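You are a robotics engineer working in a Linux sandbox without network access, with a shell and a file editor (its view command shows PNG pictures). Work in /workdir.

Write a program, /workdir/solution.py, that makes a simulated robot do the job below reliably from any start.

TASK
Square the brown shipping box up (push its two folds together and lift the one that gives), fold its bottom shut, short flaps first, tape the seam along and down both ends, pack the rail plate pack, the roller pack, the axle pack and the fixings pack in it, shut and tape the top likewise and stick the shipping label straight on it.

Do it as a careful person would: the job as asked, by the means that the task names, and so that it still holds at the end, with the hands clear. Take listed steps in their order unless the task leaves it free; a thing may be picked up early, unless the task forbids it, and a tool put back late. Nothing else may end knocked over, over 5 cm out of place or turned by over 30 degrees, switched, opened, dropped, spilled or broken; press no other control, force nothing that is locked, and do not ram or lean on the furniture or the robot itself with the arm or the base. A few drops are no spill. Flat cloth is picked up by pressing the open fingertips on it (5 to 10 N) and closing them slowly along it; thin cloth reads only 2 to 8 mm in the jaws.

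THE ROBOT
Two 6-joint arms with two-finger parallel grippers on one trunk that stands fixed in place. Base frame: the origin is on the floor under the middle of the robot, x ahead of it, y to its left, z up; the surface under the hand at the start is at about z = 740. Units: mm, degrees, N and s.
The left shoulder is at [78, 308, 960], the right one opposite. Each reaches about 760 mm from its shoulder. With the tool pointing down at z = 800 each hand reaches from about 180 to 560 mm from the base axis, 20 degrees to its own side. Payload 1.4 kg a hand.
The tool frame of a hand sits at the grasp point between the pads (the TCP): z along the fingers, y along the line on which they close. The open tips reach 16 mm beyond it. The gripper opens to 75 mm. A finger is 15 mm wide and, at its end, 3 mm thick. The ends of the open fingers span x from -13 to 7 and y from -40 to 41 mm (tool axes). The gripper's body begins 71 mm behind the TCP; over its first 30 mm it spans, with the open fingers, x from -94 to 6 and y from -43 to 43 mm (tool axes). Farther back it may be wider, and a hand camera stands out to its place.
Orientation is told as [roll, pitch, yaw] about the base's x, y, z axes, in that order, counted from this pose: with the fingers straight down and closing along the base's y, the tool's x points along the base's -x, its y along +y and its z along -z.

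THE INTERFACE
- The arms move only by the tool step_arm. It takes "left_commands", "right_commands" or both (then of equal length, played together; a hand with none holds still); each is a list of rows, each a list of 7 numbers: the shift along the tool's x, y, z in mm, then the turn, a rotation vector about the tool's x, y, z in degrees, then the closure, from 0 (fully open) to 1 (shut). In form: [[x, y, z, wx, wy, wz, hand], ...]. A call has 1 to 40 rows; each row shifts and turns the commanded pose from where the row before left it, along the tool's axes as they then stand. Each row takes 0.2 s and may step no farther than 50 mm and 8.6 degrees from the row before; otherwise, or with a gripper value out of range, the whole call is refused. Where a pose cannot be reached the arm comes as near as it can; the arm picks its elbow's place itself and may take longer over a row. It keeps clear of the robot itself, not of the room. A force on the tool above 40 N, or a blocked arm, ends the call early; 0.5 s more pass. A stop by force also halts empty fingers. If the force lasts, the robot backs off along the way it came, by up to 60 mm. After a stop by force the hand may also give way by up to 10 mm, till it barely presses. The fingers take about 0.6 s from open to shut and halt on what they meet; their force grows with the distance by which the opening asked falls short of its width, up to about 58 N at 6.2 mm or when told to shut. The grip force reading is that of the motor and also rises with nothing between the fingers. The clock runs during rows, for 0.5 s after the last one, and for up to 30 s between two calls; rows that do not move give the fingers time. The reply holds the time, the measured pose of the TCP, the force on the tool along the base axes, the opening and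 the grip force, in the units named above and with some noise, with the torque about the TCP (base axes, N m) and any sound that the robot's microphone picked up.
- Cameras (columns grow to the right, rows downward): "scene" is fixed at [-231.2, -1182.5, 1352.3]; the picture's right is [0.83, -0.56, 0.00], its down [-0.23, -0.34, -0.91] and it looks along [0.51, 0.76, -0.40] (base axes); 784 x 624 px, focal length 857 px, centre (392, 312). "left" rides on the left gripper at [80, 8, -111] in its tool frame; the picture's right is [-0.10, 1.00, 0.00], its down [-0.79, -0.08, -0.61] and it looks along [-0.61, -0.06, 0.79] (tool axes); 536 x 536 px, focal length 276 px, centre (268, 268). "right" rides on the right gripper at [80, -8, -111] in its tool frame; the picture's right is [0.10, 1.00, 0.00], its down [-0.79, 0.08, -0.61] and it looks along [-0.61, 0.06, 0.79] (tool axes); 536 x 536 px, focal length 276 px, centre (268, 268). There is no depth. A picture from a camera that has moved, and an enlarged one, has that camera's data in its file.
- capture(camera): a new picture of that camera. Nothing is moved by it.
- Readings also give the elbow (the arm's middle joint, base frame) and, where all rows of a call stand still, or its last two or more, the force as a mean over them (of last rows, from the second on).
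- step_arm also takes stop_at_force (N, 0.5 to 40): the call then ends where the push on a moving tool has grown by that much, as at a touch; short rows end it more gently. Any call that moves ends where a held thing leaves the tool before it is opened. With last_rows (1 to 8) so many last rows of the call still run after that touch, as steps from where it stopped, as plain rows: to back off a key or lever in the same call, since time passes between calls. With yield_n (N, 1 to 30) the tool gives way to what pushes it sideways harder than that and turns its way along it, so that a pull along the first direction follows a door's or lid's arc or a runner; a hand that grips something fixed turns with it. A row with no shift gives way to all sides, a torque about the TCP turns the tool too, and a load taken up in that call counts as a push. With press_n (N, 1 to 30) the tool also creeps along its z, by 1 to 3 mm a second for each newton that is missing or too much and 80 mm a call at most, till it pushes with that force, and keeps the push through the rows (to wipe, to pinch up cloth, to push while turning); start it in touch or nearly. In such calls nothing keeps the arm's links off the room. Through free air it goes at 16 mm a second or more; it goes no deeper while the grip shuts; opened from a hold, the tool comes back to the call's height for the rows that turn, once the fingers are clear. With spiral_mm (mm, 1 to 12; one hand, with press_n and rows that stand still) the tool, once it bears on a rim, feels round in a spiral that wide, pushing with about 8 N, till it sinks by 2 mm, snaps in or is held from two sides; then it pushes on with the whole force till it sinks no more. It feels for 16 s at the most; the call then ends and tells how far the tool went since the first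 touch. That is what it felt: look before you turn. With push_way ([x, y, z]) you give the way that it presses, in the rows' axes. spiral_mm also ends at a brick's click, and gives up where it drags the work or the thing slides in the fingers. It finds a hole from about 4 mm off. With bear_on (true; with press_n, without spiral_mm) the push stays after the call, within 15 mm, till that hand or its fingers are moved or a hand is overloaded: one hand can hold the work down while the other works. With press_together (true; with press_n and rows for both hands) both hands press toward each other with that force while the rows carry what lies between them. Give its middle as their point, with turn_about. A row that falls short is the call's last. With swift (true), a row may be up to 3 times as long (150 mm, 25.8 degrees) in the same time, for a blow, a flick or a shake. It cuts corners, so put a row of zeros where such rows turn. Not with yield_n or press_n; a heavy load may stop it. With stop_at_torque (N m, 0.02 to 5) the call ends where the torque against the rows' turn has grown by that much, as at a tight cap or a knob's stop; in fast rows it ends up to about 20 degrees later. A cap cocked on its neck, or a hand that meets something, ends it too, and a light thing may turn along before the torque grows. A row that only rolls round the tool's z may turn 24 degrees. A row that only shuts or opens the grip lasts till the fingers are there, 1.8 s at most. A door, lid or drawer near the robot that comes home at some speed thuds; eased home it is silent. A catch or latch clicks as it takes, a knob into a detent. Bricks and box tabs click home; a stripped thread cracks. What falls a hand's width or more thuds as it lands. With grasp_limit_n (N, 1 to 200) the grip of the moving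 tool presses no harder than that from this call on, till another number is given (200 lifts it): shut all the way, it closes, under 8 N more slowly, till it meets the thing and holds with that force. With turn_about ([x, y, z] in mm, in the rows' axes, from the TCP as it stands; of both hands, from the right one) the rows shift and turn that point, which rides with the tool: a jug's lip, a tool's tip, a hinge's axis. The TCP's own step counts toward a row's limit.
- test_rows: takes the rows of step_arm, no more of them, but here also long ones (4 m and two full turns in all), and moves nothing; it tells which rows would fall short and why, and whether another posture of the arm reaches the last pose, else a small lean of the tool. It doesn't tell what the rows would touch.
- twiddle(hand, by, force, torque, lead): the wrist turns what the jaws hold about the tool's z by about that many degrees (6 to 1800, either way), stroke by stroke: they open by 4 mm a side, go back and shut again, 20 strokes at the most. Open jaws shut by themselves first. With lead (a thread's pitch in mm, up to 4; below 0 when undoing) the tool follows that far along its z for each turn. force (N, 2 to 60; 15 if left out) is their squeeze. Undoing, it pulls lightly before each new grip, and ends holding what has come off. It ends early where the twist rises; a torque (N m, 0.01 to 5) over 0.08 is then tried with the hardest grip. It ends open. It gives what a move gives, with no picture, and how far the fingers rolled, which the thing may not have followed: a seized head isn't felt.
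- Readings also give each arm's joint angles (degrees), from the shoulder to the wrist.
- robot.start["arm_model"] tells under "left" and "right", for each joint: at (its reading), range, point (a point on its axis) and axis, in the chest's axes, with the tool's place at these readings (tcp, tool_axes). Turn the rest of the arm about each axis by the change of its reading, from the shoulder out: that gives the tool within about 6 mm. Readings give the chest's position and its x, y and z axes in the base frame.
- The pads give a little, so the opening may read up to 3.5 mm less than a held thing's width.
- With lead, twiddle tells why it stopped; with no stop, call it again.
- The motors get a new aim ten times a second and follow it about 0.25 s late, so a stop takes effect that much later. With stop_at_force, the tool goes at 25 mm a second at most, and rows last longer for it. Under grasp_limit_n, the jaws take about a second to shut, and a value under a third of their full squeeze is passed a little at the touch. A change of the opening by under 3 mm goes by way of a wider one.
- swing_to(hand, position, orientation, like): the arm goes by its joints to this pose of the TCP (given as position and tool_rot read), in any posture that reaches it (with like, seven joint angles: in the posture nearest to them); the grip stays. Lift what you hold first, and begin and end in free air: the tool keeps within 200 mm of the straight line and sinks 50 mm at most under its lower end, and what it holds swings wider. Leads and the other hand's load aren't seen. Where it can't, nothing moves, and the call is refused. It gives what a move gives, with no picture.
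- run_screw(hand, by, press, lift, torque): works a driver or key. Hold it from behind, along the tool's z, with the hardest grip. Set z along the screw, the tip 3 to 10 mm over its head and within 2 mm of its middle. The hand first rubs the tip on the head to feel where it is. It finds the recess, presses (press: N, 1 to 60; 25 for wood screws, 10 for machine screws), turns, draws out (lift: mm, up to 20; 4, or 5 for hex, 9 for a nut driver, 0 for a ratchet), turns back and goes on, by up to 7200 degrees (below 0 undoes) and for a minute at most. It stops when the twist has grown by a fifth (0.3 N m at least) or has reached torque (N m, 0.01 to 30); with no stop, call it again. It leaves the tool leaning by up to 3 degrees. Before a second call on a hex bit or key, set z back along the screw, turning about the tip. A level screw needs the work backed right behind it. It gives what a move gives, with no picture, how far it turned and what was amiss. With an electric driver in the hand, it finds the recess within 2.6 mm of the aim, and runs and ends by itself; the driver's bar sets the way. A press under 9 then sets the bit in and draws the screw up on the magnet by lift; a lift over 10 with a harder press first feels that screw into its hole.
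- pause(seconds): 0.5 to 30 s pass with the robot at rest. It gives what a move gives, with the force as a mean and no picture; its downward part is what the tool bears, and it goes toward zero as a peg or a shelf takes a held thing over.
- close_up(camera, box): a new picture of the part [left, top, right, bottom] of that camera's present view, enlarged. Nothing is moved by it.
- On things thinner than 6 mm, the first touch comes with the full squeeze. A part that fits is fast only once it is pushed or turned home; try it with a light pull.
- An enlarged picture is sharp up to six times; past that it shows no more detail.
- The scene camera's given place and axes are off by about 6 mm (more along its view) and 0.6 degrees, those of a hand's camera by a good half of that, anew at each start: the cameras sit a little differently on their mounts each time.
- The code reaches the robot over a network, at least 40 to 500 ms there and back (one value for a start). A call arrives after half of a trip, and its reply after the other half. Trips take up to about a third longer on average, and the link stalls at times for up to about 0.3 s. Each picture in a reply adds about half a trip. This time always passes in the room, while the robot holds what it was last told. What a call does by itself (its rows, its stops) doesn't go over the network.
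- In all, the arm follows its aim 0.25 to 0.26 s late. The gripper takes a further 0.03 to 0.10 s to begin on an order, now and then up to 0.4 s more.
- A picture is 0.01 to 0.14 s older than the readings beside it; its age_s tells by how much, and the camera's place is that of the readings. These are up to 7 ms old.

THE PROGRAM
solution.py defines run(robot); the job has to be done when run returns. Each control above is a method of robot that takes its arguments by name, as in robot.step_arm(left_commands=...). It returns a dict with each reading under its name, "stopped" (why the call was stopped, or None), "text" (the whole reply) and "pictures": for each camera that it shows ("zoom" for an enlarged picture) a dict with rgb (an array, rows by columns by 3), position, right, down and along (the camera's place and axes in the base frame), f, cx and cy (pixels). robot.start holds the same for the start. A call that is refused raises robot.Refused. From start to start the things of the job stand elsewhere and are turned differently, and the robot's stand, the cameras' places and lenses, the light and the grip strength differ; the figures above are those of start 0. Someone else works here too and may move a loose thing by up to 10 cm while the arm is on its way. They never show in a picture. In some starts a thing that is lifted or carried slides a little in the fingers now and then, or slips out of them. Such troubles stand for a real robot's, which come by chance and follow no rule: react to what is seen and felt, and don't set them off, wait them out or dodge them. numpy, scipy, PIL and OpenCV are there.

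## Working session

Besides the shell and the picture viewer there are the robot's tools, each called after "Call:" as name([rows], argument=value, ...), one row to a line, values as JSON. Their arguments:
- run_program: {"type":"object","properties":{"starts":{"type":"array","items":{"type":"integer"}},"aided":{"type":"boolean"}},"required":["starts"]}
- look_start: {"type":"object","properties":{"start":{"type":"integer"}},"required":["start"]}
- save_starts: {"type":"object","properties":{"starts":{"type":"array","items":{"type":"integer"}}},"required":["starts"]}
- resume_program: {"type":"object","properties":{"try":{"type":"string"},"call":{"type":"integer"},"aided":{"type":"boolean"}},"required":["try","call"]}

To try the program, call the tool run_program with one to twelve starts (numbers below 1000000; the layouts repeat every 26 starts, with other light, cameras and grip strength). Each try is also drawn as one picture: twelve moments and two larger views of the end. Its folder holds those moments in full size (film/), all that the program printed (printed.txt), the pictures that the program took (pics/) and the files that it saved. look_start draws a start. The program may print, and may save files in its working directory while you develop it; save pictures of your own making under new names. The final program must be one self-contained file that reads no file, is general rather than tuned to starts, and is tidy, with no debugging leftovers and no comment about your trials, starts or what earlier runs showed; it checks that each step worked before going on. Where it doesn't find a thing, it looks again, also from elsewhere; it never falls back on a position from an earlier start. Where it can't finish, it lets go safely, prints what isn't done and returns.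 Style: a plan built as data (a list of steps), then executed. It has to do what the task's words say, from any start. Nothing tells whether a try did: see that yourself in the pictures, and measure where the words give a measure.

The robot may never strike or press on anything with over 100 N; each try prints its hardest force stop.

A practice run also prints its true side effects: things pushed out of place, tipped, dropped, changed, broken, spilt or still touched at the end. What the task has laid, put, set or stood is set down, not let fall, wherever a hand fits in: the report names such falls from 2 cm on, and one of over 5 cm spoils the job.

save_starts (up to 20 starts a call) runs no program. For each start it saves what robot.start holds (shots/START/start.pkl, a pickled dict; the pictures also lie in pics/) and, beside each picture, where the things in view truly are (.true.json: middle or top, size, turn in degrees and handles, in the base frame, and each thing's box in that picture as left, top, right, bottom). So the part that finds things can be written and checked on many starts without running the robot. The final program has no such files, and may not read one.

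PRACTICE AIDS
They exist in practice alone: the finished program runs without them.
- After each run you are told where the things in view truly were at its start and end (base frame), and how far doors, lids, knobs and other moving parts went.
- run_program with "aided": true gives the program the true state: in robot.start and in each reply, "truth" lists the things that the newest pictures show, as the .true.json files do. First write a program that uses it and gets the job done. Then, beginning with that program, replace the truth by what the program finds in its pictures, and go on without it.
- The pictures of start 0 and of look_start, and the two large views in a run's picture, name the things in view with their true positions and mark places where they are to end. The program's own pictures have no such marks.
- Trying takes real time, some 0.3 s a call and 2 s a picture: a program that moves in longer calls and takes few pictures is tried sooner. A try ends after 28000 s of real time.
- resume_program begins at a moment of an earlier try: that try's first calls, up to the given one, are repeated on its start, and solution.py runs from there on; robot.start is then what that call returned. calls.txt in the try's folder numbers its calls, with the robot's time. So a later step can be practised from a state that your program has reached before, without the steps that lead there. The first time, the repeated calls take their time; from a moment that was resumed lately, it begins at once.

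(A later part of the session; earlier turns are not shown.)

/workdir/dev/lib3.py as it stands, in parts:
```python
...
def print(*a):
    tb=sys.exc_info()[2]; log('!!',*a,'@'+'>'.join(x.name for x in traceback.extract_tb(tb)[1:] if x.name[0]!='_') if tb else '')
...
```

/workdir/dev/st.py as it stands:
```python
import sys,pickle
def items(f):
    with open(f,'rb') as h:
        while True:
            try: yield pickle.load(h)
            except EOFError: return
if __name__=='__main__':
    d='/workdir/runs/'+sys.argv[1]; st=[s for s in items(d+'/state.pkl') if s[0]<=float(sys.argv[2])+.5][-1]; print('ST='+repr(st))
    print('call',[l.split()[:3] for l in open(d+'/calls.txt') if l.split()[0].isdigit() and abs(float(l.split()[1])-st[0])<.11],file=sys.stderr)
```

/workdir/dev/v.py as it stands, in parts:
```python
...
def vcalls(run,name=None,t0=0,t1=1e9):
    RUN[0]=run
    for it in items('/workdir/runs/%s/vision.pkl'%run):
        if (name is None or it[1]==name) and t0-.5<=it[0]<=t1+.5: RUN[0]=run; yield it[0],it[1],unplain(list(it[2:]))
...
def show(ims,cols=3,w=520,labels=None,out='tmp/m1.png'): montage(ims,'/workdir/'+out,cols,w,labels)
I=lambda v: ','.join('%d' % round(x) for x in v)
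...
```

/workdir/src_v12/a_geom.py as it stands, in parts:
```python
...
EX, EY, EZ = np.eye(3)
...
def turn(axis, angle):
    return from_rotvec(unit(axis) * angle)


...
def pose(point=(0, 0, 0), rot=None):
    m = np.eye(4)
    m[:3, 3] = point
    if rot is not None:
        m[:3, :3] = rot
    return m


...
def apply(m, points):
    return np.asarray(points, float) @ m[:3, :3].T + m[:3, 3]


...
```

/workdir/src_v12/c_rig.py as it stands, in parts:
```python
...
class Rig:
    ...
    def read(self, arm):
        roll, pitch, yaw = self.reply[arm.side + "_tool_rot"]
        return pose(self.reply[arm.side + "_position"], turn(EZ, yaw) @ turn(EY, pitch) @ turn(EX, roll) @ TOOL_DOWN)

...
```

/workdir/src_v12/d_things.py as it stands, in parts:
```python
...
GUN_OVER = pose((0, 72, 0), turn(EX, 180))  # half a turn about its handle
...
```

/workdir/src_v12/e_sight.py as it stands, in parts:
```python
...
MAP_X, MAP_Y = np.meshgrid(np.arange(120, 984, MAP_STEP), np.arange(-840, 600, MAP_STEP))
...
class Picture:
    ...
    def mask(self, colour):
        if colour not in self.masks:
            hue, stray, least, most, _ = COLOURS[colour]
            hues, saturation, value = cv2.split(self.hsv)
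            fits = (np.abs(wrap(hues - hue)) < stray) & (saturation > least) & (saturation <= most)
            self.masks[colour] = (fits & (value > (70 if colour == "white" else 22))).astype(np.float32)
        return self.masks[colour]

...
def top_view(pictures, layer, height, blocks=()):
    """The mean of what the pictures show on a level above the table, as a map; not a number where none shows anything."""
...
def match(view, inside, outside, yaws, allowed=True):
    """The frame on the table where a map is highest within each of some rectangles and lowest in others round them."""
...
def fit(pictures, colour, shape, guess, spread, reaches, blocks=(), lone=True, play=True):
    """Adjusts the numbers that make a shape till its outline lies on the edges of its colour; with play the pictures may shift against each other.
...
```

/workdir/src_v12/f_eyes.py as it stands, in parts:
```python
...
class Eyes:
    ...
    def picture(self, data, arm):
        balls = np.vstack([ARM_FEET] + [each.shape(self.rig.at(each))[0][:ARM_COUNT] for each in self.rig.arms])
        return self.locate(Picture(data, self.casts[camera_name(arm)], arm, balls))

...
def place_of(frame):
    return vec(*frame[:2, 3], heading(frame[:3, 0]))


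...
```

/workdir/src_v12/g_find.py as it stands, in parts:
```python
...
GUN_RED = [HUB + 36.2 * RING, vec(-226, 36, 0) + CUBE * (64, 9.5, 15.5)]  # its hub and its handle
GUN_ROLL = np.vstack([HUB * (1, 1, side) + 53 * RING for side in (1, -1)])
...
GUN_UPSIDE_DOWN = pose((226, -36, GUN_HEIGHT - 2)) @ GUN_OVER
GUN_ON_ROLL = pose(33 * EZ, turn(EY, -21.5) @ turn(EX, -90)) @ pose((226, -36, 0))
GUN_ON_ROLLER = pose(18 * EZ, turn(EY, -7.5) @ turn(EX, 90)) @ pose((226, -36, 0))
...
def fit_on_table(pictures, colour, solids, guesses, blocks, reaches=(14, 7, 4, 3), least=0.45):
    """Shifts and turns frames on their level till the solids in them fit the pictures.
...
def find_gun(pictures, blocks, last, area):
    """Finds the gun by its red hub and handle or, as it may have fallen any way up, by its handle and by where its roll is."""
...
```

```bash
cd /workdir && cat src/n_tape.py
```

```text
# ---------------------------------------------------------------- taping
# Upright, the gun can be worked only with the hand's camera toward its nose; so that the hand can take it that way round,
# it is first turned on the table with the other grip.

ROLLER, TAPE_LEG = 12.0, 49.0


def handle_grip(side, at, tilt):
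    return pose((at, 36, 0), tool_axes((sin(tilt), 0, -cos(tilt)), side * EY))


WORKING_GRIP = handle_grip(-1, -190, 10)


def gun_load(grip):
    return Load("gun", grip, 4.5, (-115, 45, 0), GUN_BALLS)


def handle_up(gun):
    """The turn about its handle that leads to the frame in which grips are given, for a gun that lies any way up."""
    return max((pose(36 * EY, turn(EX, angle)) @ pose(-36 * EY) for angle in range(0, 360, 90)), key=lambda frame: (gun @ frame)[2, 2])


def expect_gun(job):
    scene, last = job.scene, job.scene.gun
    gun = fit_on_table([job.eyes.shoot(job.rig.right)], "gun", GUN_RED[not face_up(last):], [last], scene.blocks("gun", "table"))
    scene.gun = see_gun(job, roam=False) if gun is None else gun
    if strayed(last, scene.gun, 20, 8):
        raise Trouble("the tape gun is no longer where it was")


def grip_handle(job, grip, force=200):
    rig, scene, right = job.rig, job.scene, job.rig.right
    rig.travel(right, scene.gun @ grip @ pose(-70 * EZ), scene.blocks(), 70)
    expect_gun(job)
    tool = scene.gun @ grip
    rig.move({right: rig.settle(right, tool @ pose(-45 * EZ)) @ tool}, rest=1)
    if not 14 < rig.grip(right, force) < 38:
        raise Trouble("the fingers have missed the tape gun's handle")


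def release_handle(job, tool):
    job.rig.jaws(job.rig.right, 70)
    job.rig.move({job.rig.right: tool @ pose(-80 * EZ)}, rest=1)
    see_gun(job)


def sliding_grip(job, *goals):
    """The grip that suits the gun where it lies and at some goals, and its room."""
    blocks, up, found = job.scene.blocks("gun"), handle_up(job.scene.gun), []
    stages = [(gun @ up, pose(-back * EZ)) for back in (0, 75) for gun in (job.scene.gun, *goals)]
    for side, tilts in ((1, (-20, 25, 44)), (-1, (-35, 0, 30))):
        numbers, room = best_posture(job.rig.right, lambda *grip: [(gun @ handle_grip(side, *grip) @ back, blocks) for gun, back in stages],
                                     [(-265, -200, -190 if side > 0 else -225), tilts], 70, tries=50)
        found.append((up @ handle_grip(side, *numbers), room))
    return max(found, key=lambda way: way[1])


def swing_handle_in(job):
    """Pushes the gun round by its handle or its nose, as far as the shut fingertips reach, so that the handle comes toward the robot."""
    rig, scene, right = job.rig, job.scene, job.rig.right
    pivot, blocks = apply(scene.gun, (-120, 52, 0)), scene.blocks()
    away = wrap(heading(scene.gun[:3, 0]) - heading(pivot - ARM_BASE["right"]))

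    def pushing(gun, up, *lean):
        tip = apply(gun, point) + up * EZ
        return tip_at(tip, turn(EZ, heading(tip - ARM_BASE["right"])) @ pointing(*lean))

    for most, point in itertools.product((50, 30, 12), ((-255, 36, 0), (-4, 3, 0))):
        guns = [pose(pivot, turn(EZ, -np.sign(away) * angle)) @ shifted(scene.gun, -pivot) for angle in np.linspace(-20, min(most, abs(away)), 7)]
        stages = [(guns[-1], 0, scene.blocks("gun") + [(guns[-1] @ pose(level(HUB)), vec(46, 46, 25))]), (guns[0], 0, blocks), (guns[0], 70, blocks)]
        lean, room = best_posture(right, lambda *lean: [(pushing(gun, up, *lean), near) for gun, up, near in stages],
                                  [(-10, 25, 65), (-25, 0, 25), (-25, 90, 205)], tries=50)
        if room > 0:
            break
    else:
        raise Trouble("the tape gun is out of reach")
    rig.travel(right, pushing(guns[0], 70, *lean), blocks, 0)
    scene.gun = guns[-1]
    rig.move({right: [pushing(gun, -6, *lean) for gun in (*guns, guns[-2])] + [pushing(guns[-2], 70, *lean)]}, speed=50, rest=1)
    rig.travel(right, lookout(right), scene.blocks())
    see_gun(job, [job.eyes.shoot(arm) for arm in (None, right)])


def slide_gun(job, goal):
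    """Slides and turns the gun on the table."""
    rig, scene, right = job.rig, job.scene, job.rig.right
    for _ in range(5):
        if sliding_grip(job)[1] > -4:
            break
        swing_handle_in(job)
    grip, room = sliding_grip(job, goal)
    if room < -8:
        raise Trouble("the tape gun is out of reach")
    grip_handle(job, grip)
    scene.gun, tool = goal, goal @ grip
    rig.move({right: tool}, rest=2)
    rig.settle(right, tool)
    release_handle(job, tool)


def room_for_gun(scene, gun):
    return clearances(moved_balls(gun, GUN_BALLS), scene.blocks("gun", "table")).min() - 20


def turn_gun_over(job, lane):
    """Lifts the gun by the very end of its handle, so loosely that it swings down, and lays it down the other way up."""
    rig, scene, right = job.rig, job.scene, job.rig.right
    grip = handle_grip(-1, -270, 0)
    grip_handle(job, GUN_OVER @ grip, 12)
    tool, scene.gun = scene.gun @ GUN_OVER @ grip, lane @ flat_pose(582, 13, GUN_HEIGHT, 10)

    def lifting(share):
        return pose(tool[:3, 3] + share * (270 * EZ + 70 * tool[:3, 0]), turn(lane[:3, 1], -15 * share ** 3) @ tool[:3, :3])

    def laying(angle, up=0):
        held = apply(scene.gun @ pose(rot=turn(EY, angle)), grip[:3, 3]) + (up - 20 * (1 - cos(angle))) * EZ
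        return pose(held, (scene.gun @ handle_grip(1, 0, 0.6 * angle))[:3, :3])

    rig.move({right: [lifting(share) for share in (0.4, 0.7, 1)]}, rest=3)
    rig.move({right: laying(85, 45)}, rest=2)
    rig.move({right: [laying(angle) for angle in range(80, -1, -10)]}, rest=1)
    release_handle(job, laying(0))


def right_gun(job):
    """Lays a gun that has fallen back on its plate; there is a free lane for that, out from the arm's base."""
    scene = job.scene
    if face_up(scene.gun):
        return
    lane = first_with_room([flat_pose(*ARM_BASE["right"][:2], TABLE, yaw) for yaw in (-30, -36, -42)],
                           lambda lane: room_for_gun(scene, lane @ flat_pose(585, 107, GUN_HEIGHT, 65) @ GUN_OVER))
    if scene.gun[2, 2] > -0.5:
        rest, tilt, edge = (GUN_ON_ROLL, 40, 25) if scene.gun[2, 1] < 0 else (GUN_ON_ROLLER, -48, -27)
        slide_gun(job, lane @ pose(420 * EX, turn(EX, tilt)) @ pose(edge * EY) @ rest)
    if scene.gun[2, 2] < -0.5:
        slide_gun(job, lane @ flat_pose(585, 107, GUN_HEIGHT, 65) @ GUN_OVER)
    if scene.gun[2, 2] < -0.5:
        turn_gun_over(job, lane)
    if scene.gun[2, 2] < 0.9:
        raise Trouble("the tape gun does not lie on its plate")


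def room_to_take(job, gun):
    tool, blocks = gun @ WORKING_GRIP, job.scene.blocks("gun")
    return posture_room(job.rig.right, [(stage, blocks) for stage in (tool, tool @ pose(-70 * EZ), shifted(tool, 90 * EZ))], 70)


def take_gun(job):
    rig, scene, right = job.rig, job.scene, job.rig.right
    right_gun(job)
    if room_to_take(job, scene.gun) < 4:
        places = sorted(itertools.product(range(365, 486, 20), range(-595, -454, 20), (30, 40, 50, 60)), key=lambda place: norm(vec(*place) - (425, -535, 40)))
        slide_gun(job, first_with_room([flat_pose(x, y, TABLE + GUN_HEIGHT, yaw) @ pose(-WORKING_GRIP[:3, 3]) for x, y, yaw in places if x > scene.front_edge + 30],
                                       lambda gun: room_for_gun(scene, gun), lambda gun: room_to_take(job, gun) - 6))
    grip_handle(job, WORKING_GRIP)
    right.load = gun_load(WORKING_GRIP)
    rig.move({right: shifted(scene.gun @ WORKING_GRIP, 90 * EZ)}, rest=1)


def check_gun_in_hand(job):
    right = job.rig.right
    grip = find_in_hand(job.eyes.shoot(right), "gun", GUN_RED, right.load.grip)
    if grip is None:
        raise Trouble("the tape gun has slipped")
    right.load = gun_load(grip)
    if strayed(grip, WORKING_GRIP, 25, 8):
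        raise Trouble("the tape gun has turned in the fingers")


def lay_gun_down(job):
    rig, scene, right = job.rig, job.scene, job.rig.right
    tool = scene.gun @ pose(right.load.grip[:3, 3], WORKING_GRIP[:3, :3])
    rig.travel(right, shifted(tool, (70 + 3 * gap(right.load.grip, WORKING_GRIP)[1]) * EZ), scene.blocks("gun"))
    rig.move({right: tool}, speed=60, rest=1)
    right.load = Load()
    rig.move({right: tool}, rest=2)
    rig.jaws(right, 70)
    rig.move({right: tool @ pose(-80 * EZ)}, rest=1)
    see_gun(job)


def roller_pose(along, height, tilt, aside=0):
    """The upright gun's pose in the box's frame."""
    nose, blade = -EZ * cos(tilt) - EX * sin(tilt), EX * cos(tilt) - EZ * sin(tilt)
    return pose((along, aside, height), np.column_stack([nose, blade, np.cross(nose, blade)]))


class Stroke:
    """Leads the gun's roller along the seam's plane and keeps it straight."""

    def __init__(self, job):
        self.rig, self.scene, self.trim = job.rig, job.scene, np.zeros(4)

    def tool(self, along, height, tilt, aside=0):
        axes = from_rotvec(self.trim[1:]) @ roller_pose(along, height, tilt)[:3, :3]
        return self.scene.box.frame @ pose((along, self.trim[0] + aside, height), axes) @ self.rig.right.load.grip

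    def roll(self, *stages, also=()):
        """Each stage is a place along the box, a height, a tilt, and the force along the box and upward; tells where the roller is."""
        right, frame, path = self.rig.right, self.scene.box.frame, []
        gun = inverse(right.load.grip)
        for along, height, tilt, push, lift in stages:
            path.append(right.pressing(self.tool(along, height, tilt), frame[:3, :3] @ (push, 0, lift), gun[:3, 3]))
        self.rig.move({right: path, **dict(also)}, speed=50, spin=20, rest=1)
        asked, got = (inverse(frame) @ tool @ gun for tool in (self.tool(*stages[-1][:3]), self.rig.at(right)))
        askew = to_rotvec(from_rotvec(-self.trim[1:]) @ asked[:3, :3] @ got[:3, :3].T)
        self.trim = np.clip(self.trim * (0.6, 0.85, 0.85, 0.85) + 0.6 * vec(-got[1, 3], *askew), -10, 10)
        return got[:3, 3]


def hold_seam(job):
    """The open left fingers press both long flaps down."""
    rig, box, left = job.rig, job.scene.box, job.rig.left

    def over(height, along, lean):
        return box.frame @ tip_at((along, 0, box.top + height), pointing(lean, 0, -90))

    manner = choose(left, lambda *manner: [(over(75, *manner), job.scene.blocks("gun", "box"))], [(-75, -60, -55), (24, 28, 45)], 70, tries=30)
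    rig.travel(left, over(75, *manner), job.scene.blocks("gun"), 70)
    trim = rig.settle(left, over(75, *manner))
    rig.move({left: trim @ over(42, *manner)})
    left.opening = 44
    rig.move({left: left.pressing(trim @ over(0, *manner), -15 * EZ)}, rest=2)
    box.upper.update(far=90.0, near=90.0)


def gun_tilt(along):
    return ramp(-along, (-130, -15, 125), (10, 5, -54))


def way_off(box):
    """The stages in which the roller leaves the left end wall, so that the tape parts on the blade."""
    wall, low = END_WALL + ROLLER, box.top - TAPE_LEG
    return [(-wall, low, -54), (-wall - 50, low, -35), (-wall - 78, low + 58, -20, -50)]


def pinning_pose(box, height, along, across, *lean):
    return box.frame @ touching(vec(along, across, box.top + height), EZ, pointing(*lean))


def swept_by_stroke(rig, box):
    """The balls of the right arm and the gun on their way, and those of the poses asked for, which the robot keeps the left arm's off."""
    arm, flawless = Arm("right", rig.right.errors, gun_load(WORKING_GRIP)), Arm("right", 0 * USUAL_ERRORS)
    stages = [((along, box.top + ROLLER, gun_tilt(along)), down) for along, down in ((25, 7), (-20, 7), (-70, 7), (-100, 7), (-128, 7), (-150, 3))]
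    true, asked = [], []
    for stage, down in stages + [(stage, 0) for stage in way_off(box)]:
        tool = box.frame @ roller_pose(*stage) @ WORKING_GRIP
        command = arm.read_pose(arm.against_load(arm.pressing(tool, -down * EZ, inverse(WORKING_GRIP)[:3, 3]), GIVE + FLEX))
        true.append(arm.shape(tool, 20)[0])
        asked.append(flawless.shape(command, 20)[0])
    return np.vstack(true), moved_balls(rig.left.base @ pose(-ARM_BASE["left"]), np.vstack(asked))


def plan_pinning(job, box, tries):
    """Where and how the left hand can hold the box down beside the seam while the gun passes, and its room."""
    left, (swept, asked) = job.rig.left, swept_by_stroke(job.rig, box)
    blocks = job.scene.blocks("box", "gun") + box.blocks(far=90, near=90)

    def cases(*pin):
        yield left.pressing(pinning_pose(box, 0, *pin), -14 * EZ), [], asked
        yield from ((pinning_pose(box, height, *pin), blocks, swept) for height in (0, 25))

    return best_posture(left, cases, [(-50, -25, 40), (50, 64, 76), (0, 30, 50), (-48, -30, 0), (-120, -30, 120)], tries=tries)


def roll_tape_on(job):
    """Rolls the tape up the right end wall, along the seam and down the left end wall, and cuts it there."""
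    rig, scene, box = job.rig, job.scene, job.scene.box
    left, right = rig.arms
    stroke, blocks = Stroke(job), scene.blocks("box", "gun") + box.blocks(far=90, near=90)
    wall, top, low = END_WALL + ROLLER, box.top + ROLLER, box.top - TAPE_LEG
    pin, room = plan_pinning(job, box, 200)
    if room < -5:
        raise Trouble("the left hand has no room to hold the box")

    def pinning(height):
        return pinning_pose(box, height, *pin)

    hold_seam(job)
    rig.travel(right, stroke.tool(wall + 45, low + 10, 10), blocks)
    check_gun_in_hand(job)
    box = expect_box(job)
    stroke.roll((wall + 15, low, 10, 0, 0))
    check_gun_in_hand(job)
    stroke.roll((wall + 10, low, 10, 0, 0))
    stroke.roll((wall, low, 10, -5, 0))
    job.manages(check_gun_in_hand)
    felt = stroke.roll((wall, top - 40, 10, -5, 0))[0]
    for height in (-17, *range(-5, 40, 6)):
        if stroke.roll((wall, top + height, 10, -5, 0))[0] < felt - 6:
            break
    else:
        raise Trouble("the roller does not climb the box's edge")
    if stroke.roll((108, top, 10, 0, 0), (108, top, 10, 0, -7))[2] < top - 8:
        raise Trouble("the roller has missed the top of the box")
    for along in (85, 55, 25):
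        stroke.roll((along, top, gun_tilt(along), 0, -7))
    rig.move({left: [rig.at(left), shifted(rig.at(left), 30 * EZ)]})
    rig.travel(left, pinning(25), blocks, 0)
    rig.move({left: [pinning(0), left.pressing(pinning(0), -12 * EZ)]}, speed=70)
    job.manages(check_gun_in_hand)
    for along in (-10, -45, -80, -110, -128):
        stroke.roll((along, top, gun_tilt(along), 0, -7))
    for along in (-140, -148, -156, -164):
        if stroke.roll((along, top - 8, -54, 0, -3))[2] < top - 9:
            break
    else:
        raise Trouble("the roller does not get over the box's far end")
    bracing = {left: left.pressing(pinning(0), -16 * EZ - 3.5 * box.frame[:3, 0])}
    too_high = 0.0
    for down, push in ((22, 0), (22, 0), (24, 4.5), (36, 4.5), (TAPE_LEG + 2, 4.5)):
        too_high += stroke.roll((-wall, box.top - down - too_high, -54, push, -push / 4), also=bracing if push else ())[2] - box.top + down
        if too_high > 30:
            raise Trouble("the roller does not go down the box's far end")
    rig.move({right: [stroke.tool(*stage) for stage in way_off(box)], left: left.pressing(pinning(0), -12 * EZ)})
    rig.move({left: [pinning(0), pinning(25)]})


def taped(pictures, box):
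    """Whether pictures show a strip that differs from the card on both its sides, along both halves of the seam and down both ends."""
    stretches = [(box.frame, [(u * end, 0, box.top + 2) for u in range(10, 115, 8)]) for end in (1, -1)]
    stretches += [(box.flap(side, 0), [(CARD + 1, 0, -down) for down in range(4, 30, 3)]) for side in SIDES]

    def shows(picture, frame, line):
        points = apply(frame, [np.add(line, v * EY) for v in (-45, -11, 11, 45)])
        seen = picture.sees(points.reshape(-1, 3), box.blocks(far=90, near=90)).reshape(4, -1).all(axis=0)
        shades = np.log(sample(picture.rgb, picture.project(points)[0]) + 5)
        differs = np.linalg.norm(shades[1:3] - shades[::3].mean(axis=0), axis=2).min(axis=0) > 0.08
        return np.mean(seen & differs) > 0.65

    return all(any(shows(picture, *stretch) for picture in pictures) for stretch in stretches)


def seam_is_taped(job):
    box = job.scene.box
    pictures = [peer(job, arm, apply(box.frame, (90 * arm.outward, 0, box.top)), arm.outward * box.frame[:3, 0] + 0.8 * EZ) for arm in job.rig.arms]
    box = see_box(job, pictures + [job.eyes.shoot()])
    return any(taped(pictures + more, box) for more in views(job, []))


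def taping_rooms(job, drift):
    """Measures of the room for taping the box at a place or, if it is yet to drift away from the robot, behind it."""
    scene, box, moved = job.scene, job.scene.box, pose(drift * EY)
    ends = [moved @ roller_pose(*stage) for stage in ((END_WALL + 60, box.top - TAPE_LEG, 10), *way_off(box)[1:])]
    gun, blocks = np.vstack([moved_balls(end, GUN_BALLS) for end in ends]), scene.blocks("box", "table", "gun")
    return (lambda place: clearances(moved_balls(place, gun), blocks).min() - 5,
            lambda place: posture_room(job.rig.right, [(place @ end @ WORKING_GRIP, blocks) for end in ends], 20),
            lambda place: plan_pinning(job, box.moved(place @ moved), 50)[1] - 3)


def set_box_askew(job, drift):
    """Puts the box where, and turned so that, one hand can work along its seam while the other holds it."""
    scene, box = job.scene, job.scene.box
    places = box_places(scene, (380, -160, ramp(scene.front_edge, (295, 365), (-53, -47))), range(-45, 31, 15), (0, -4, -8, 4))
    carry_box(job, first_with_room(places, lambda place: carry_stages(scene, box, place, False)[1] - 6, *taping_rooms(job, drift),
                                   lambda place: plan_carry(job, box, place, False)[2]))


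def tape_seam(job):
    upper = job.scene.box.upper
    if min(upper["far"], upper["near"]) > 80 and seam_is_taped(job):
        return
    for name in LONG_POSTURES:
        if upper[name] < 35:
            fold_long_flap(job, name)
    if min(room(job.scene.box.frame) for room in taping_rooms(job, 0)) < 5:
        set_box_askew(job, 0)
    take_gun(job)
    roll_tape_on(job)
    lay_gun_down(job)
    if not seam_is_taped(job):
        raise Trouble("the tape does not run along the whole seam and down both ends")
```

```bash
cd /workdir && cat src/h_look.py; ls runs/078_start131; cat runs/078_start131/printed.txt | tail -30
```

```text
# ---------------------------------------------------------------- looking

# Joint angles. Those of the survey differ enough to show up the errors of all joints; the lookouts are high above everything.
SURVEY = {"left": [(-30, 42, 52, 76, -39, 103), (-65, 25, 109, 19, 28, 95), (-26, 28, 129, -53, -37, 83),
                   (-49, -20, 148, -15, 14, 22), (-32, 25, 136, -57, -67, -65), (-52, 47, 55, 58, -10, -72), (19, -10, 113, 80, -41, -90)],
          "right": [(-28, 41, 74, 80, 28, -53), (-69, -7, 147, -1, 65, -95), (-33, 26, 113, 53, 58, 98),
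                    (43, -16, 97, 79, -29, 102), (56, -6, 147, 9, -51, 89), (51, 30, 97, 71, -46, -94)]}
LOOKOUTS = {"left": [(-8, -3, 81, 77, 0, 0), (-35, -10, 80, 76, 0, 0), (19, -10, 111, 79, -41, -90), (5, 12, 70, 70, -40, 60),
                     (-20, -15, 103, 66, 25, 67), (13, -18, 89, 78, -26, -92)],
            "right": [(-25, -3, 81, 77, 0, 0), (15, -10, 80, 76, 0, 0), (45, -15, 107, 73, -30, -101), (-50, 25, 70, 55, 45, -60),
                      (-60, 5, 75, 70, 15, 0), (-18, -17, 108, 76, -18, -35)]}
# Where things may stand before they have been seen.
UNSEEN = STAND_BLOCKS + [block(np.eye(4), (130, -1500, 0), (1500, 1500, 830)), block(np.eye(4), (615, -1500, 0), (1500, 1500, 1020)),
                         block(np.eye(4), (-500, 560, 0), (1500, 1500, 2000))]


def lookout(arm, number=0):
    return arm.tool(LOOKOUTS[arm.side][number] + arm.errors[:6])


def obstacles(job, arm):
    return UNSEEN if job.scene.feeder is None else job.scene.blocks(arm.load.name)


def make_way(job, arm):
    """Takes the other arm out of this one's way."""
    other = job.rig.other(arm)
    if strayed(job.rig.aim[other], lookout(other), 20, 5):
        job.rig.travel(other, lookout(other), job.scene.blocks())


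def views(job, first, roam=True):
    """Some pictures, then ever more new ones: from where the cameras are and, if the hands may roam, from the lookouts."""
    yield first
    yield [job.eyes.shoot(arm) for arm in (None, *job.rig.arms)]
    pictures = []
    for number in range(len(LOOKOUTS["left"]) * roam):
        for arm in job.rig.arms:
            job.rig.travel(arm, lookout(arm, number), obstacles(job, arm), 0 if number and not job.rig.squeeze[arm] else None)
        pictures += [job.eyes.shoot(arm) for arm in (None, *job.rig.arms)]
        yield pictures


def seek(job, name, first, finder, roam=True):
    for pictures in views(job, first, roam):
        found = finder(pictures)
        if found is not None:
            return found
    raise Trouble("the %s is not to be seen" % name)


def peer(job, arm, point, way):
    """A picture of a point by an arm's camera, from as near to one direction as the arm can come."""
    rig, blocks, chance = job.rig, job.scene.blocks(), np.random.default_rng(0)
    others = rig.other(arm).shape(rig.at(rig.other(arm)))[0]
    for spread in np.linspace(0, 0.6, 900):
        out = unit(unit(way) + chance.normal(0, spread, 3))
        tool = pose(point + chance.uniform(230, 360) * out, tool_axes(-out, chance.normal(size=3)) @ turn(EX, -22)) @ inverse(MOUNTS[arm.side])
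        if rig.room(arm, tool, blocks, others) > 25:
            rig.travel(arm, tool, blocks)
            break
    return job.eyes.shoot(arm)


def close_look(job, blocks):
    return job.eyes.look(np.vstack([speckle(each) for each in blocks])[:, :3])


def see_pack(job, name, pictures=None, roam=True):
    scene = job.scene
    last = scene.packs.get(name, np.eye(4))
    found = seek(job, name + " pack", pictures or close_look(job, [(last, PACKS[name] / 2)]),
                 lambda pictures: find_pack(pictures, name, scene.blocks(name, "table", "label"), last, scene.table), roam)
    scene.packs[name] = pose(found[:3, 3], turn(EZ, 180 * (found[:3, 0] @ last[:3, 0] < 0)) @ found[:3, :3])
    scene.handled.discard(name)
    return scene.packs[name]


def see_gun(job, pictures=None, roam=True):
    scene = job.scene
    scene.gun = seek(job, "tape gun", pictures or job.eyes.look(apply(scene.gun, np.vstack(GUN_RED))),
                     lambda pictures: find_gun(pictures, scene.blocks("gun", "table"), scene.gun, scene.table), roam)
    return scene.gun


def see_box(job, pictures=None, roam=True):
    scene = job.scene
    scene.box = seek(job, "box", pictures or close_look(job, scene.box.blocks()),
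                     lambda pictures: find_box(pictures, (scene.box, *scene.doubts), scene.blocks("box", "table")), roam)
    scene.doubts = []
    return scene.box


def expect_box(job):
    """Makes sure that the box still is as it was."""
    last, box = job.scene.box, see_box(job, roam=False)
    if strayed(last.frame, box.frame, 20, 7):
        raise Trouble("the box is no longer where it was")
    return box


def survey(job):
    """Looks at the table from many sides, which tells the errors of the arms and cameras and where everything is."""
    rig, eyes, scene = job.rig, job.eyes, job.scene
    for arm in rig.arms:
        rig.travel(arm, lookout(arm), UNSEEN, 0)
    pictures = [eyes.shoot()]
    for arm in rig.arms:
        for joints in SURVEY[arm.side] + LOOKOUTS[arm.side][:1]:
            rig.travel(arm, arm.tool(vec(*joints)), UNSEEN)
            pictures.append(eyes.shoot(arm))
    pictures.append(eyes.shoot())
    flat = calibrate(eyes, pictures)
    if flat is None:
        raise Trouble("the flat box is not to be seen")
    table = top_view(pictures, bare_table, 0)
    scene.box, scene.board, (scene.front_edge, scene.left_edge) = tube(flat, 0), find_board(table, flat), find_table_edges(table)
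    scene.feeder = seek(job, "label", pictures[1:-1], lambda pictures: find_feeder(pictures, None, scene.table))
    see_gun(job, pictures[1:-1])
    for name in PACKS:
        see_pack(job, name, pictures[1:-1])
    calibrate(eyes, pictures, scene.blocks("box", "table"))  # now it is known what hides parts of the box
    scene.gun_home = scene.gun


calls.txt
film
film.png
log.txt
moves.txt
pics
printed.txt
solution.py
state.pkl
vision.pkl
```

```bash
cd /workdir && cat runs/078_start131/log.txt | tail -30; cat > tmp/g1.py <<'E'
exec(open('/workdir/dev/v.py').read())
import time
for run,t0,t1 in (('078_start131',480,555),('072_start108',801,878)):
    for t,name,args in vcalls(run,'find_gun',t0,t1):
        T=time.time(); g=find_gun(*args)
        print(run,round(t),len(args[0]),None if g is None else (I(g[:3,3]),I(100*g[:3,0]),I(100*g[:3,2]),'handle',I(apply(g,(-226,36,0)))),round(time.time()-T,1))
E
python3 tmp/g1.py
```

```text
906   box 3 T1 397,-155,-50 s1 90,90,48,53  q0.47/1.4 
906 == see_gun (1158)
906   gun 3 NONE q0.25/8.3 []
906   gun 3 NONE q0.24/8.3 []
915   gun 3 NONE q0.25/8.3 []
922   gun 6 NONE q0.15/7.7 []
934   gun 9 NONE q0.09/8.3 []
948   gun 12 NONE q0.12/7.8 []
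958   gun 15 NONE q0.14/6.8 []
972   gun 18 NONE q0.13/6.6 []
972 !! Trouble: the tape gun is not to be seen @see_gun>seek
972 == tape_seam (1239)
982   gun 1 NONE q0.00/15.0 []
982   gun 3 NONE q0.23/15.0 []
982 !! Trouble: the tape gun is not to be seen @tape_seam>take_gun>grip_handle>expect_gun>see_gun>seek
982 == let_go (1254)
982 == ease_off 0 (1254)
996 == look_again (1263)
996   box 3 T1 397,-154,-50 s1 90,90,48,53  q0.43/1.5 
996 == see_gun (1267)
996   gun 3 NONE q0.24/8.6 []
996   gun 3 NONE q0.24/8.5 []
1005   gun 3 NONE q0.23/8.5 []
1012   gun 6 NONE q0.16/7.2 []
1024   gun 9 NONE q0.13/7.3 []
1038   gun 12 NONE q0.12/7.9 []
1049   gun 15 NONE q0.13/6.7 []
1062   gun 18 NONE q0.13/6.6 []
1062 !! Trouble: the tape gun is not to be seen @see_gun>seek
1062 !! Not done: tape the bottom; turn the box over; put the rail plate pack in; see that the rail plate pack lies right; put the roller pack in; see that the roller pack lies right; put the axle pack in; see that the axle pack lies right; put the fixings pack in; see that the fixings pack lies right; fold the top's short flaps; turn the box for shutting its top; fold the top's far long flap; fold the top's near long flap; tape the top; stick the label on; see that the label is straight; put the tape gun back; take the hands clear 
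078_start131 484 3 None 2.0
078_start131 484 3 None 1.9
078_start131 494 3 None 1.8
078_start131 501 6 None 2.2
078_start131 514 9 None 2.7
078_start131 528 12 None 3.1
078_start131 538 15 None 3.6
078_start131 552 18 None 4.0
072_start108 801 3 ('573,-595,752', '97,19,13', '19,-98,0', 'handle', '348,-639,758') 1.9
072_start108 801 3 ('573,-595,752', '97,19,13', '19,-98,0', 'handle', '348,-639,758') 2.0
072_start108 814 3 ('573,-595,752', '97,19,13', '19,-98,0', 'handle', '348,-639,758') 1.9
072_start108 822 6 ('570,-580,752', '96,26,13', '26,-97,0', 'handle', '349,-639,758') 2.4
072_start108 836 9 ('572,-587,752', '97,22,13', '22,-98,0', 'handle', '349,-637,758') 3.0
072_start108 851 12 ('572,-589,752', '97,21,13', '21,-98,0', 'handle', '349,-637,758') 3.5
072_start108 863 15 ('573,-594,752', '97,19,13', '19,-98,0', 'handle', '348,-638,758') 4.1
072_start108 878 18 ('573,-594,752', '97,19,13', '19,-98,0', 'handle', '349,-638,758') 4.8
```

```bash
cd /workdir && cat > tmp/g2.py <<'E'
exec(open('/workdir/dev/v.py').read())
import time
for run,t0,t1 in (('078_start131',480,555),):
    for t,name,args in vcalls(run,'find_gun',t0,t1):
        pictures,blocks,last,area=args
        out=[]
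        for h in (48,30):
            red=top_view(pictures, lambda picture: picture.mask("gun"), h, blocks)
            al=area
            for k in range(3):
                frame = match(red, [(-55, -9, 0, 9), (0, -9, 55, 9)], [(-75, -40, 75, 40)], range(0, 180, 6), al)
                out.append('h%d:'%h+I(place_of(frame)))
                al=al&(np.hypot(MAP_X-frame[0,3],MAP_Y-frame[1,3])>60)
        print(round(t),len(pictures),out)
E
python3 tmp/g2.py; grep -i "gun" runs/078_start131/*.txt | grep -v "log.txt\|moves.txt" | head
```

```text
484 3 ['h48:676,-472,156', 'h48:732,-440,132', 'h48:788,-468,72', 'h30:688,-476,156', 'h30:824,-452,168', 'h30:736,-432,156']
484 3 ['h48:676,-472,156', 'h48:732,-440,132', 'h48:788,-468,72', 'h30:688,-476,156', 'h30:824,-452,168', 'h30:736,-432,156']
494 3 ['h48:676,-476,156', 'h48:720,-432,162', 'h48:756,-492,42', 'h30:688,-476,150', 'h30:824,-452,168', 'h30:736,-432,156']
501 6 ['h48:672,-476,150', 'h48:744,-552,120', 'h48:732,-464,78', 'h30:688,-476,150', 'h30:768,-568,120', 'h30:736,-516,126']
514 9 ['h48:672,-476,150', 'h48:744,-552,120', 'h48:732,-460,78', 'h30:684,-476,150', 'h30:768,-568,120', 'h30:780,-484,36']
528 12 ['h48:672,-472,150', 'h48:740,-552,114', 'h48:760,-492,36', 'h30:684,-472,156', 'h30:768,-564,120', 'h30:744,-460,30']
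538 15 ['h48:672,-472,156', 'h48:752,-556,78', 'h48:756,-496,36', 'h30:684,-476,156', 'h30:780,-564,78', 'h30:808,-488,66']
552 18 ['h48:672,-472,156', 'h48:752,-556,78', 'h48:756,-496,42', 'h30:684,-472,150', 'h30:780,-564,78', 'h30:744,-460,36']
```

```bash
cd /workdir && cat > tmp/g3.py <<'E'
exec(open('/workdir/dev/v.py').read())
import time
def trial(pictures,blocks,last,area):
    red, reaches = top_view(pictures, lambda picture: picture.mask("gun"), 48, blocks), (20, 12, 6, 4, 3)
    def merit(gun):
        return [fit(pictures, colour, lambda shift: [apply(gun, solid) + shift], np.zeros(3), (3, 3, 3), (6, 3), blocks)[1]
                        for colour, solid in (("gun", GUN_RED[1]), ("tape", GUN_ROLL))]
    for k in range(3):
        frame = match(red, [(-55, -9, 0, 9), (0, -9, 55, 9)], [(-75, -40, 75, 40)], range(0, 180, 6), area)
        area=area&(np.hypot(MAP_X-frame[0,3],MAP_Y-frame[1,3])>80)
        guesses = [frame @ pose(rot=turn(EZ, yaw)) @ rest for rest in (GUN_UPSIDE_DOWN, GUN_ON_ROLL, GUN_ON_ROLLER) for yaw in (0, 180)]
        guns = [gun for gun in (fit_on_table(pictures, "gun", GUN_RED[1:], [guess], blocks, (32, *reaches),0.3) for guess in guesses) if gun is not None]
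        guns += [gun @ GUN_OVER for gun in guns if abs(gun[2, 2]) > 0.9]
        print(' match',I(place_of(frame)))
        for g in guns: print('    ',I(g[:3,3]),'x',I(100*g[:3,0]),'z',I(100*g[:3,2]),'handle',I(apply(g,(-226,36,0))),np.round(merit(g),2))
for t,name,args in vcalls('078_start131','find_gun',500,555):
    print(round(t),len(args[0])); trial(*args)
show([p.raw for p in args[0]],6,330)
E
python3 tmp/g3.py
```

```text
501 6
 match 672,-476,150
 match 744,-552,120
 match 744,-440,114
514 9
 match 672,-476,150
 match 744,-552,120
 match 744,-440,114
528 12
 match 672,-472,150
 match 740,-552,114
     652,-393,889 x -55,75,37 z -80,-59,0 handle 769,-551,773 [0.4 0.7]
 match 780,-480,60
538 15
 match 672,-472,156
 match 752,-556,78
 match 784,-480,72
552 18
 match 672,-472,156
 match 752,-556,78
 match 784,-480,72
```

View /workdir/tmp/m1.png

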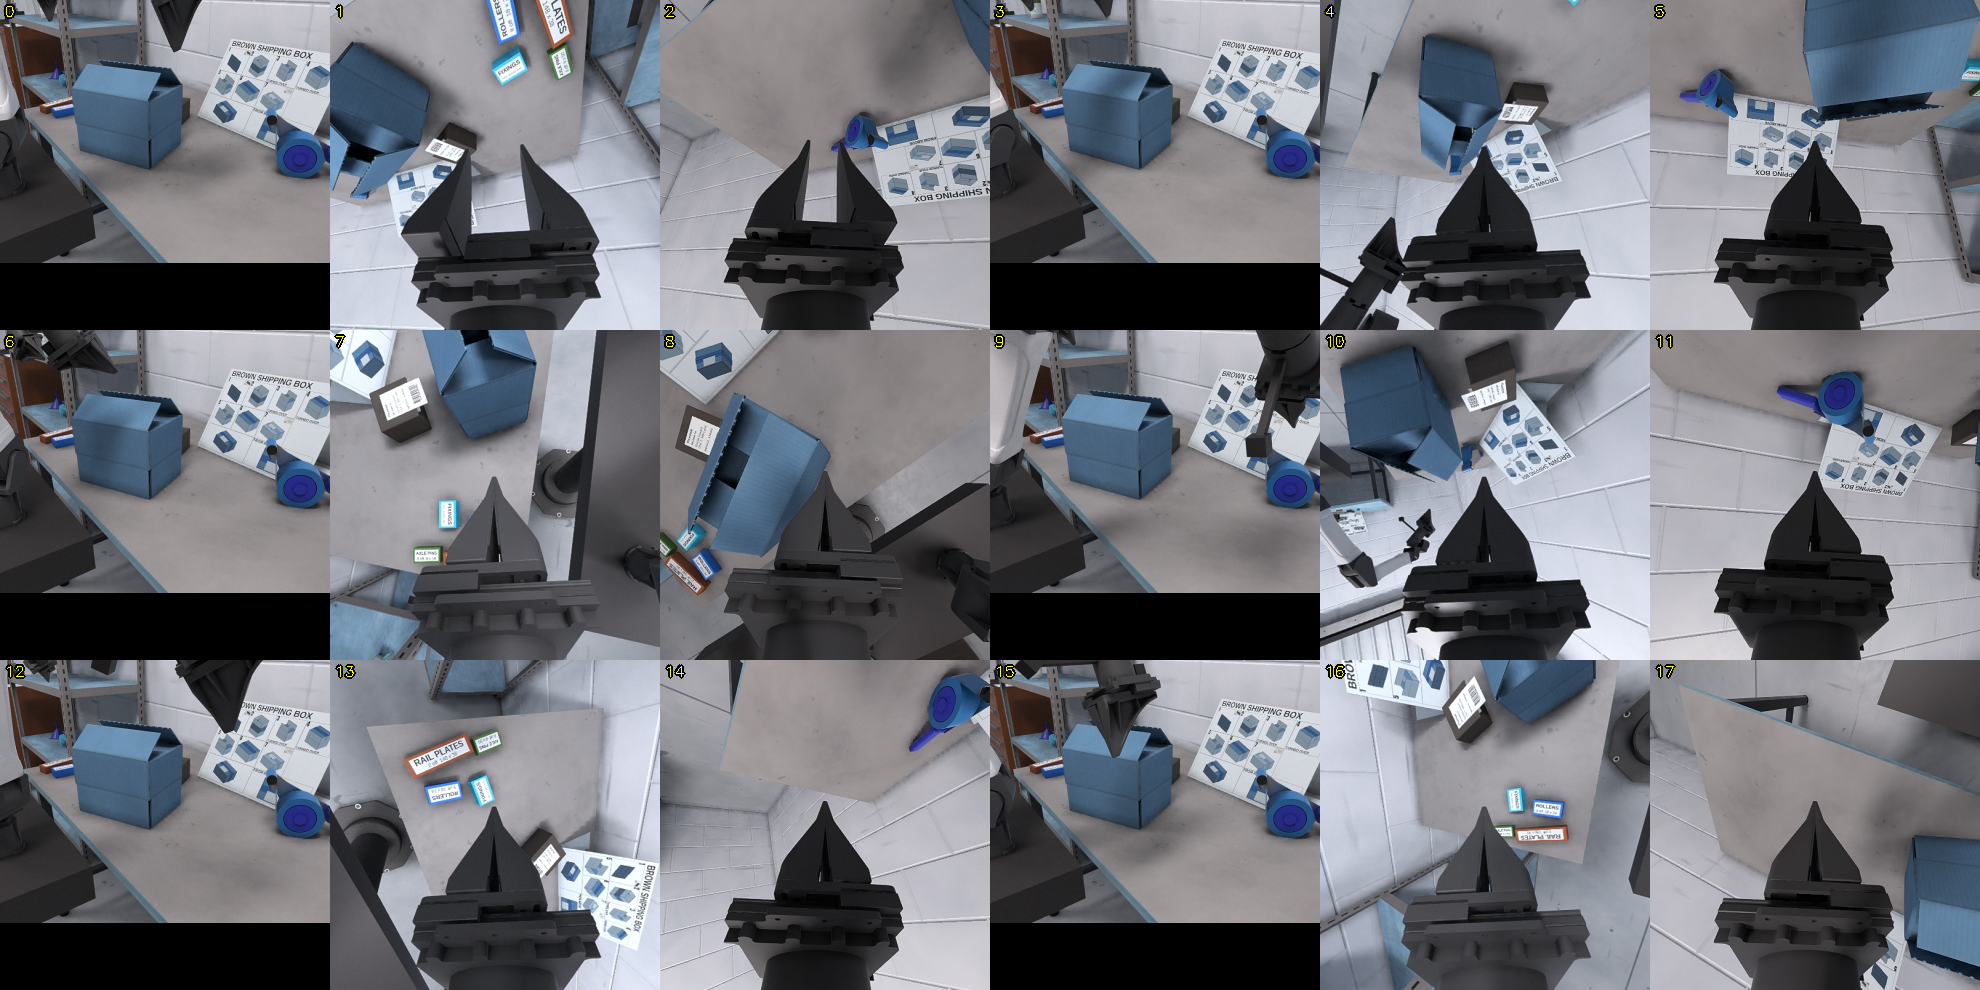

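```bash
cd /workdir; cat tmp/r.py; python3 tmp/r.py near 078 | cut -c1-260
```

```text
import sys,glob,re,math
for d in sorted(sum([glob.glob('/workdir/runs/%s*'%a) for a in sys.argv[2:]],[])):
    L=open(d+'/moves.txt').read().splitlines()
    for i,l in enumerate(L):
        if '== fold_long_flap '+sys.argv[1] in l:
            R=[];bad=''
            for m in L[i+1:]:
                if ' == ' in m: break
                k=re.search(r'push_long (\w) (\S+) F(\S+)',m)
                if k: R.append((list(map(int,k.group(2).split(','))),list(map(int,k.group(3).split(',')))))
                if '!! Tr' in m: bad='FAIL'
            if not R: continue
            top=186 if R[0][0][2]>200 else 103
            print(d[-3:],'B' if top>150 else 'T',*[round(math.hypot(abs(p[1])-85,p[2]-top)) for p,f in R[:16]],'F%d'%max(math.hypot(*f) for p,f in R),bad)
130 B 70 72 64 61 53 52 51 51 51 50 48 46 44 43 42 42 F16 FAIL
130 B 71 72 63 61 53 51 50 50 49 46 45 40 38 34 96 F17 FAIL
130 B 70 71 63 62 60 57 56 53 49 61 F8 
130 T 70 68 57 57 55 54 54 56 56 56 56 55 53 F9 
131 B 70 72 64 61 58 57 55 55 54 50 44 44 F11 
133 B 72 75 67 67 64 63 63 63 63 61 55 42 36 105 F13 FAIL
133 B 72 81 106 F2 FAIL
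133 B 73 80 107 F2 FAIL
133 B 65 65 71 70 69 70 F5 
133 T 72 71 62 61 60 60 60 60 59 59 59 57 F8 
135 B 71 73 65 64 61 60 60 60 60 60 59 55 48 42 31 102 F15 FAIL
135 B 62 63 68 67 69 66 F5 
135 T 70 71 64 64 59 59 59 59 60 59 59 58 56 F8 
136 B 72 73 64 64 63 59 55 51 49 55 F9 
136 T 73 72 60 59 60 59 59 60 59 60 60 59 57 F8 
138 B 72 73 68 60 57 55 55 55 56 55 55 54 51 51 51 51 F17 FAIL
138 B 73 75 67 64 62 61 60 61 60 60 59 59 58 56 56 56 F16 FAIL
138 B 69 70 72 72 72 70 70 70 F6 
138 T 71 69 61 60 60 60 60 59 59 59 57 55 F8 
139 B 71 71 65 60 56 54 54 54 54 54 53 49 49 49 49 49 F16 FAIL
139 B 72 71 65 63 59 57 57 58 57 54 45 41 43 F14 
139 T 73 69 64 62 61 60 61 60 60 61 60 58 58 F9 
140 B 69 70 63 62 58 56 55 52 48 48 F9 
140 T 71 70 59 59 57 56 56 56 57 56 55 55 F9 
143 B 72 72 64 64 63 62 58 55 53 55 F8 
143 T 73 73 64 63 64 63 64 64 65 64 64 64 62 61 F10 
144 B 70 71 64 63 61 59 57 52 49 46 54 F11 
144 T 71 70 61 60 60 59 59 59 58 58 57 56 F8 
149 B 71 73 65 65 62 59 57 54 51 56 F10 
149 T 69 68 57 57 55 56 56 56 56 57 56 54 F8 
150 B 71 72 64 64 61 59 56 54 49 51 F9 
150 T 71 68 58 57 57 56 57 56 56 55 53 F9 
```

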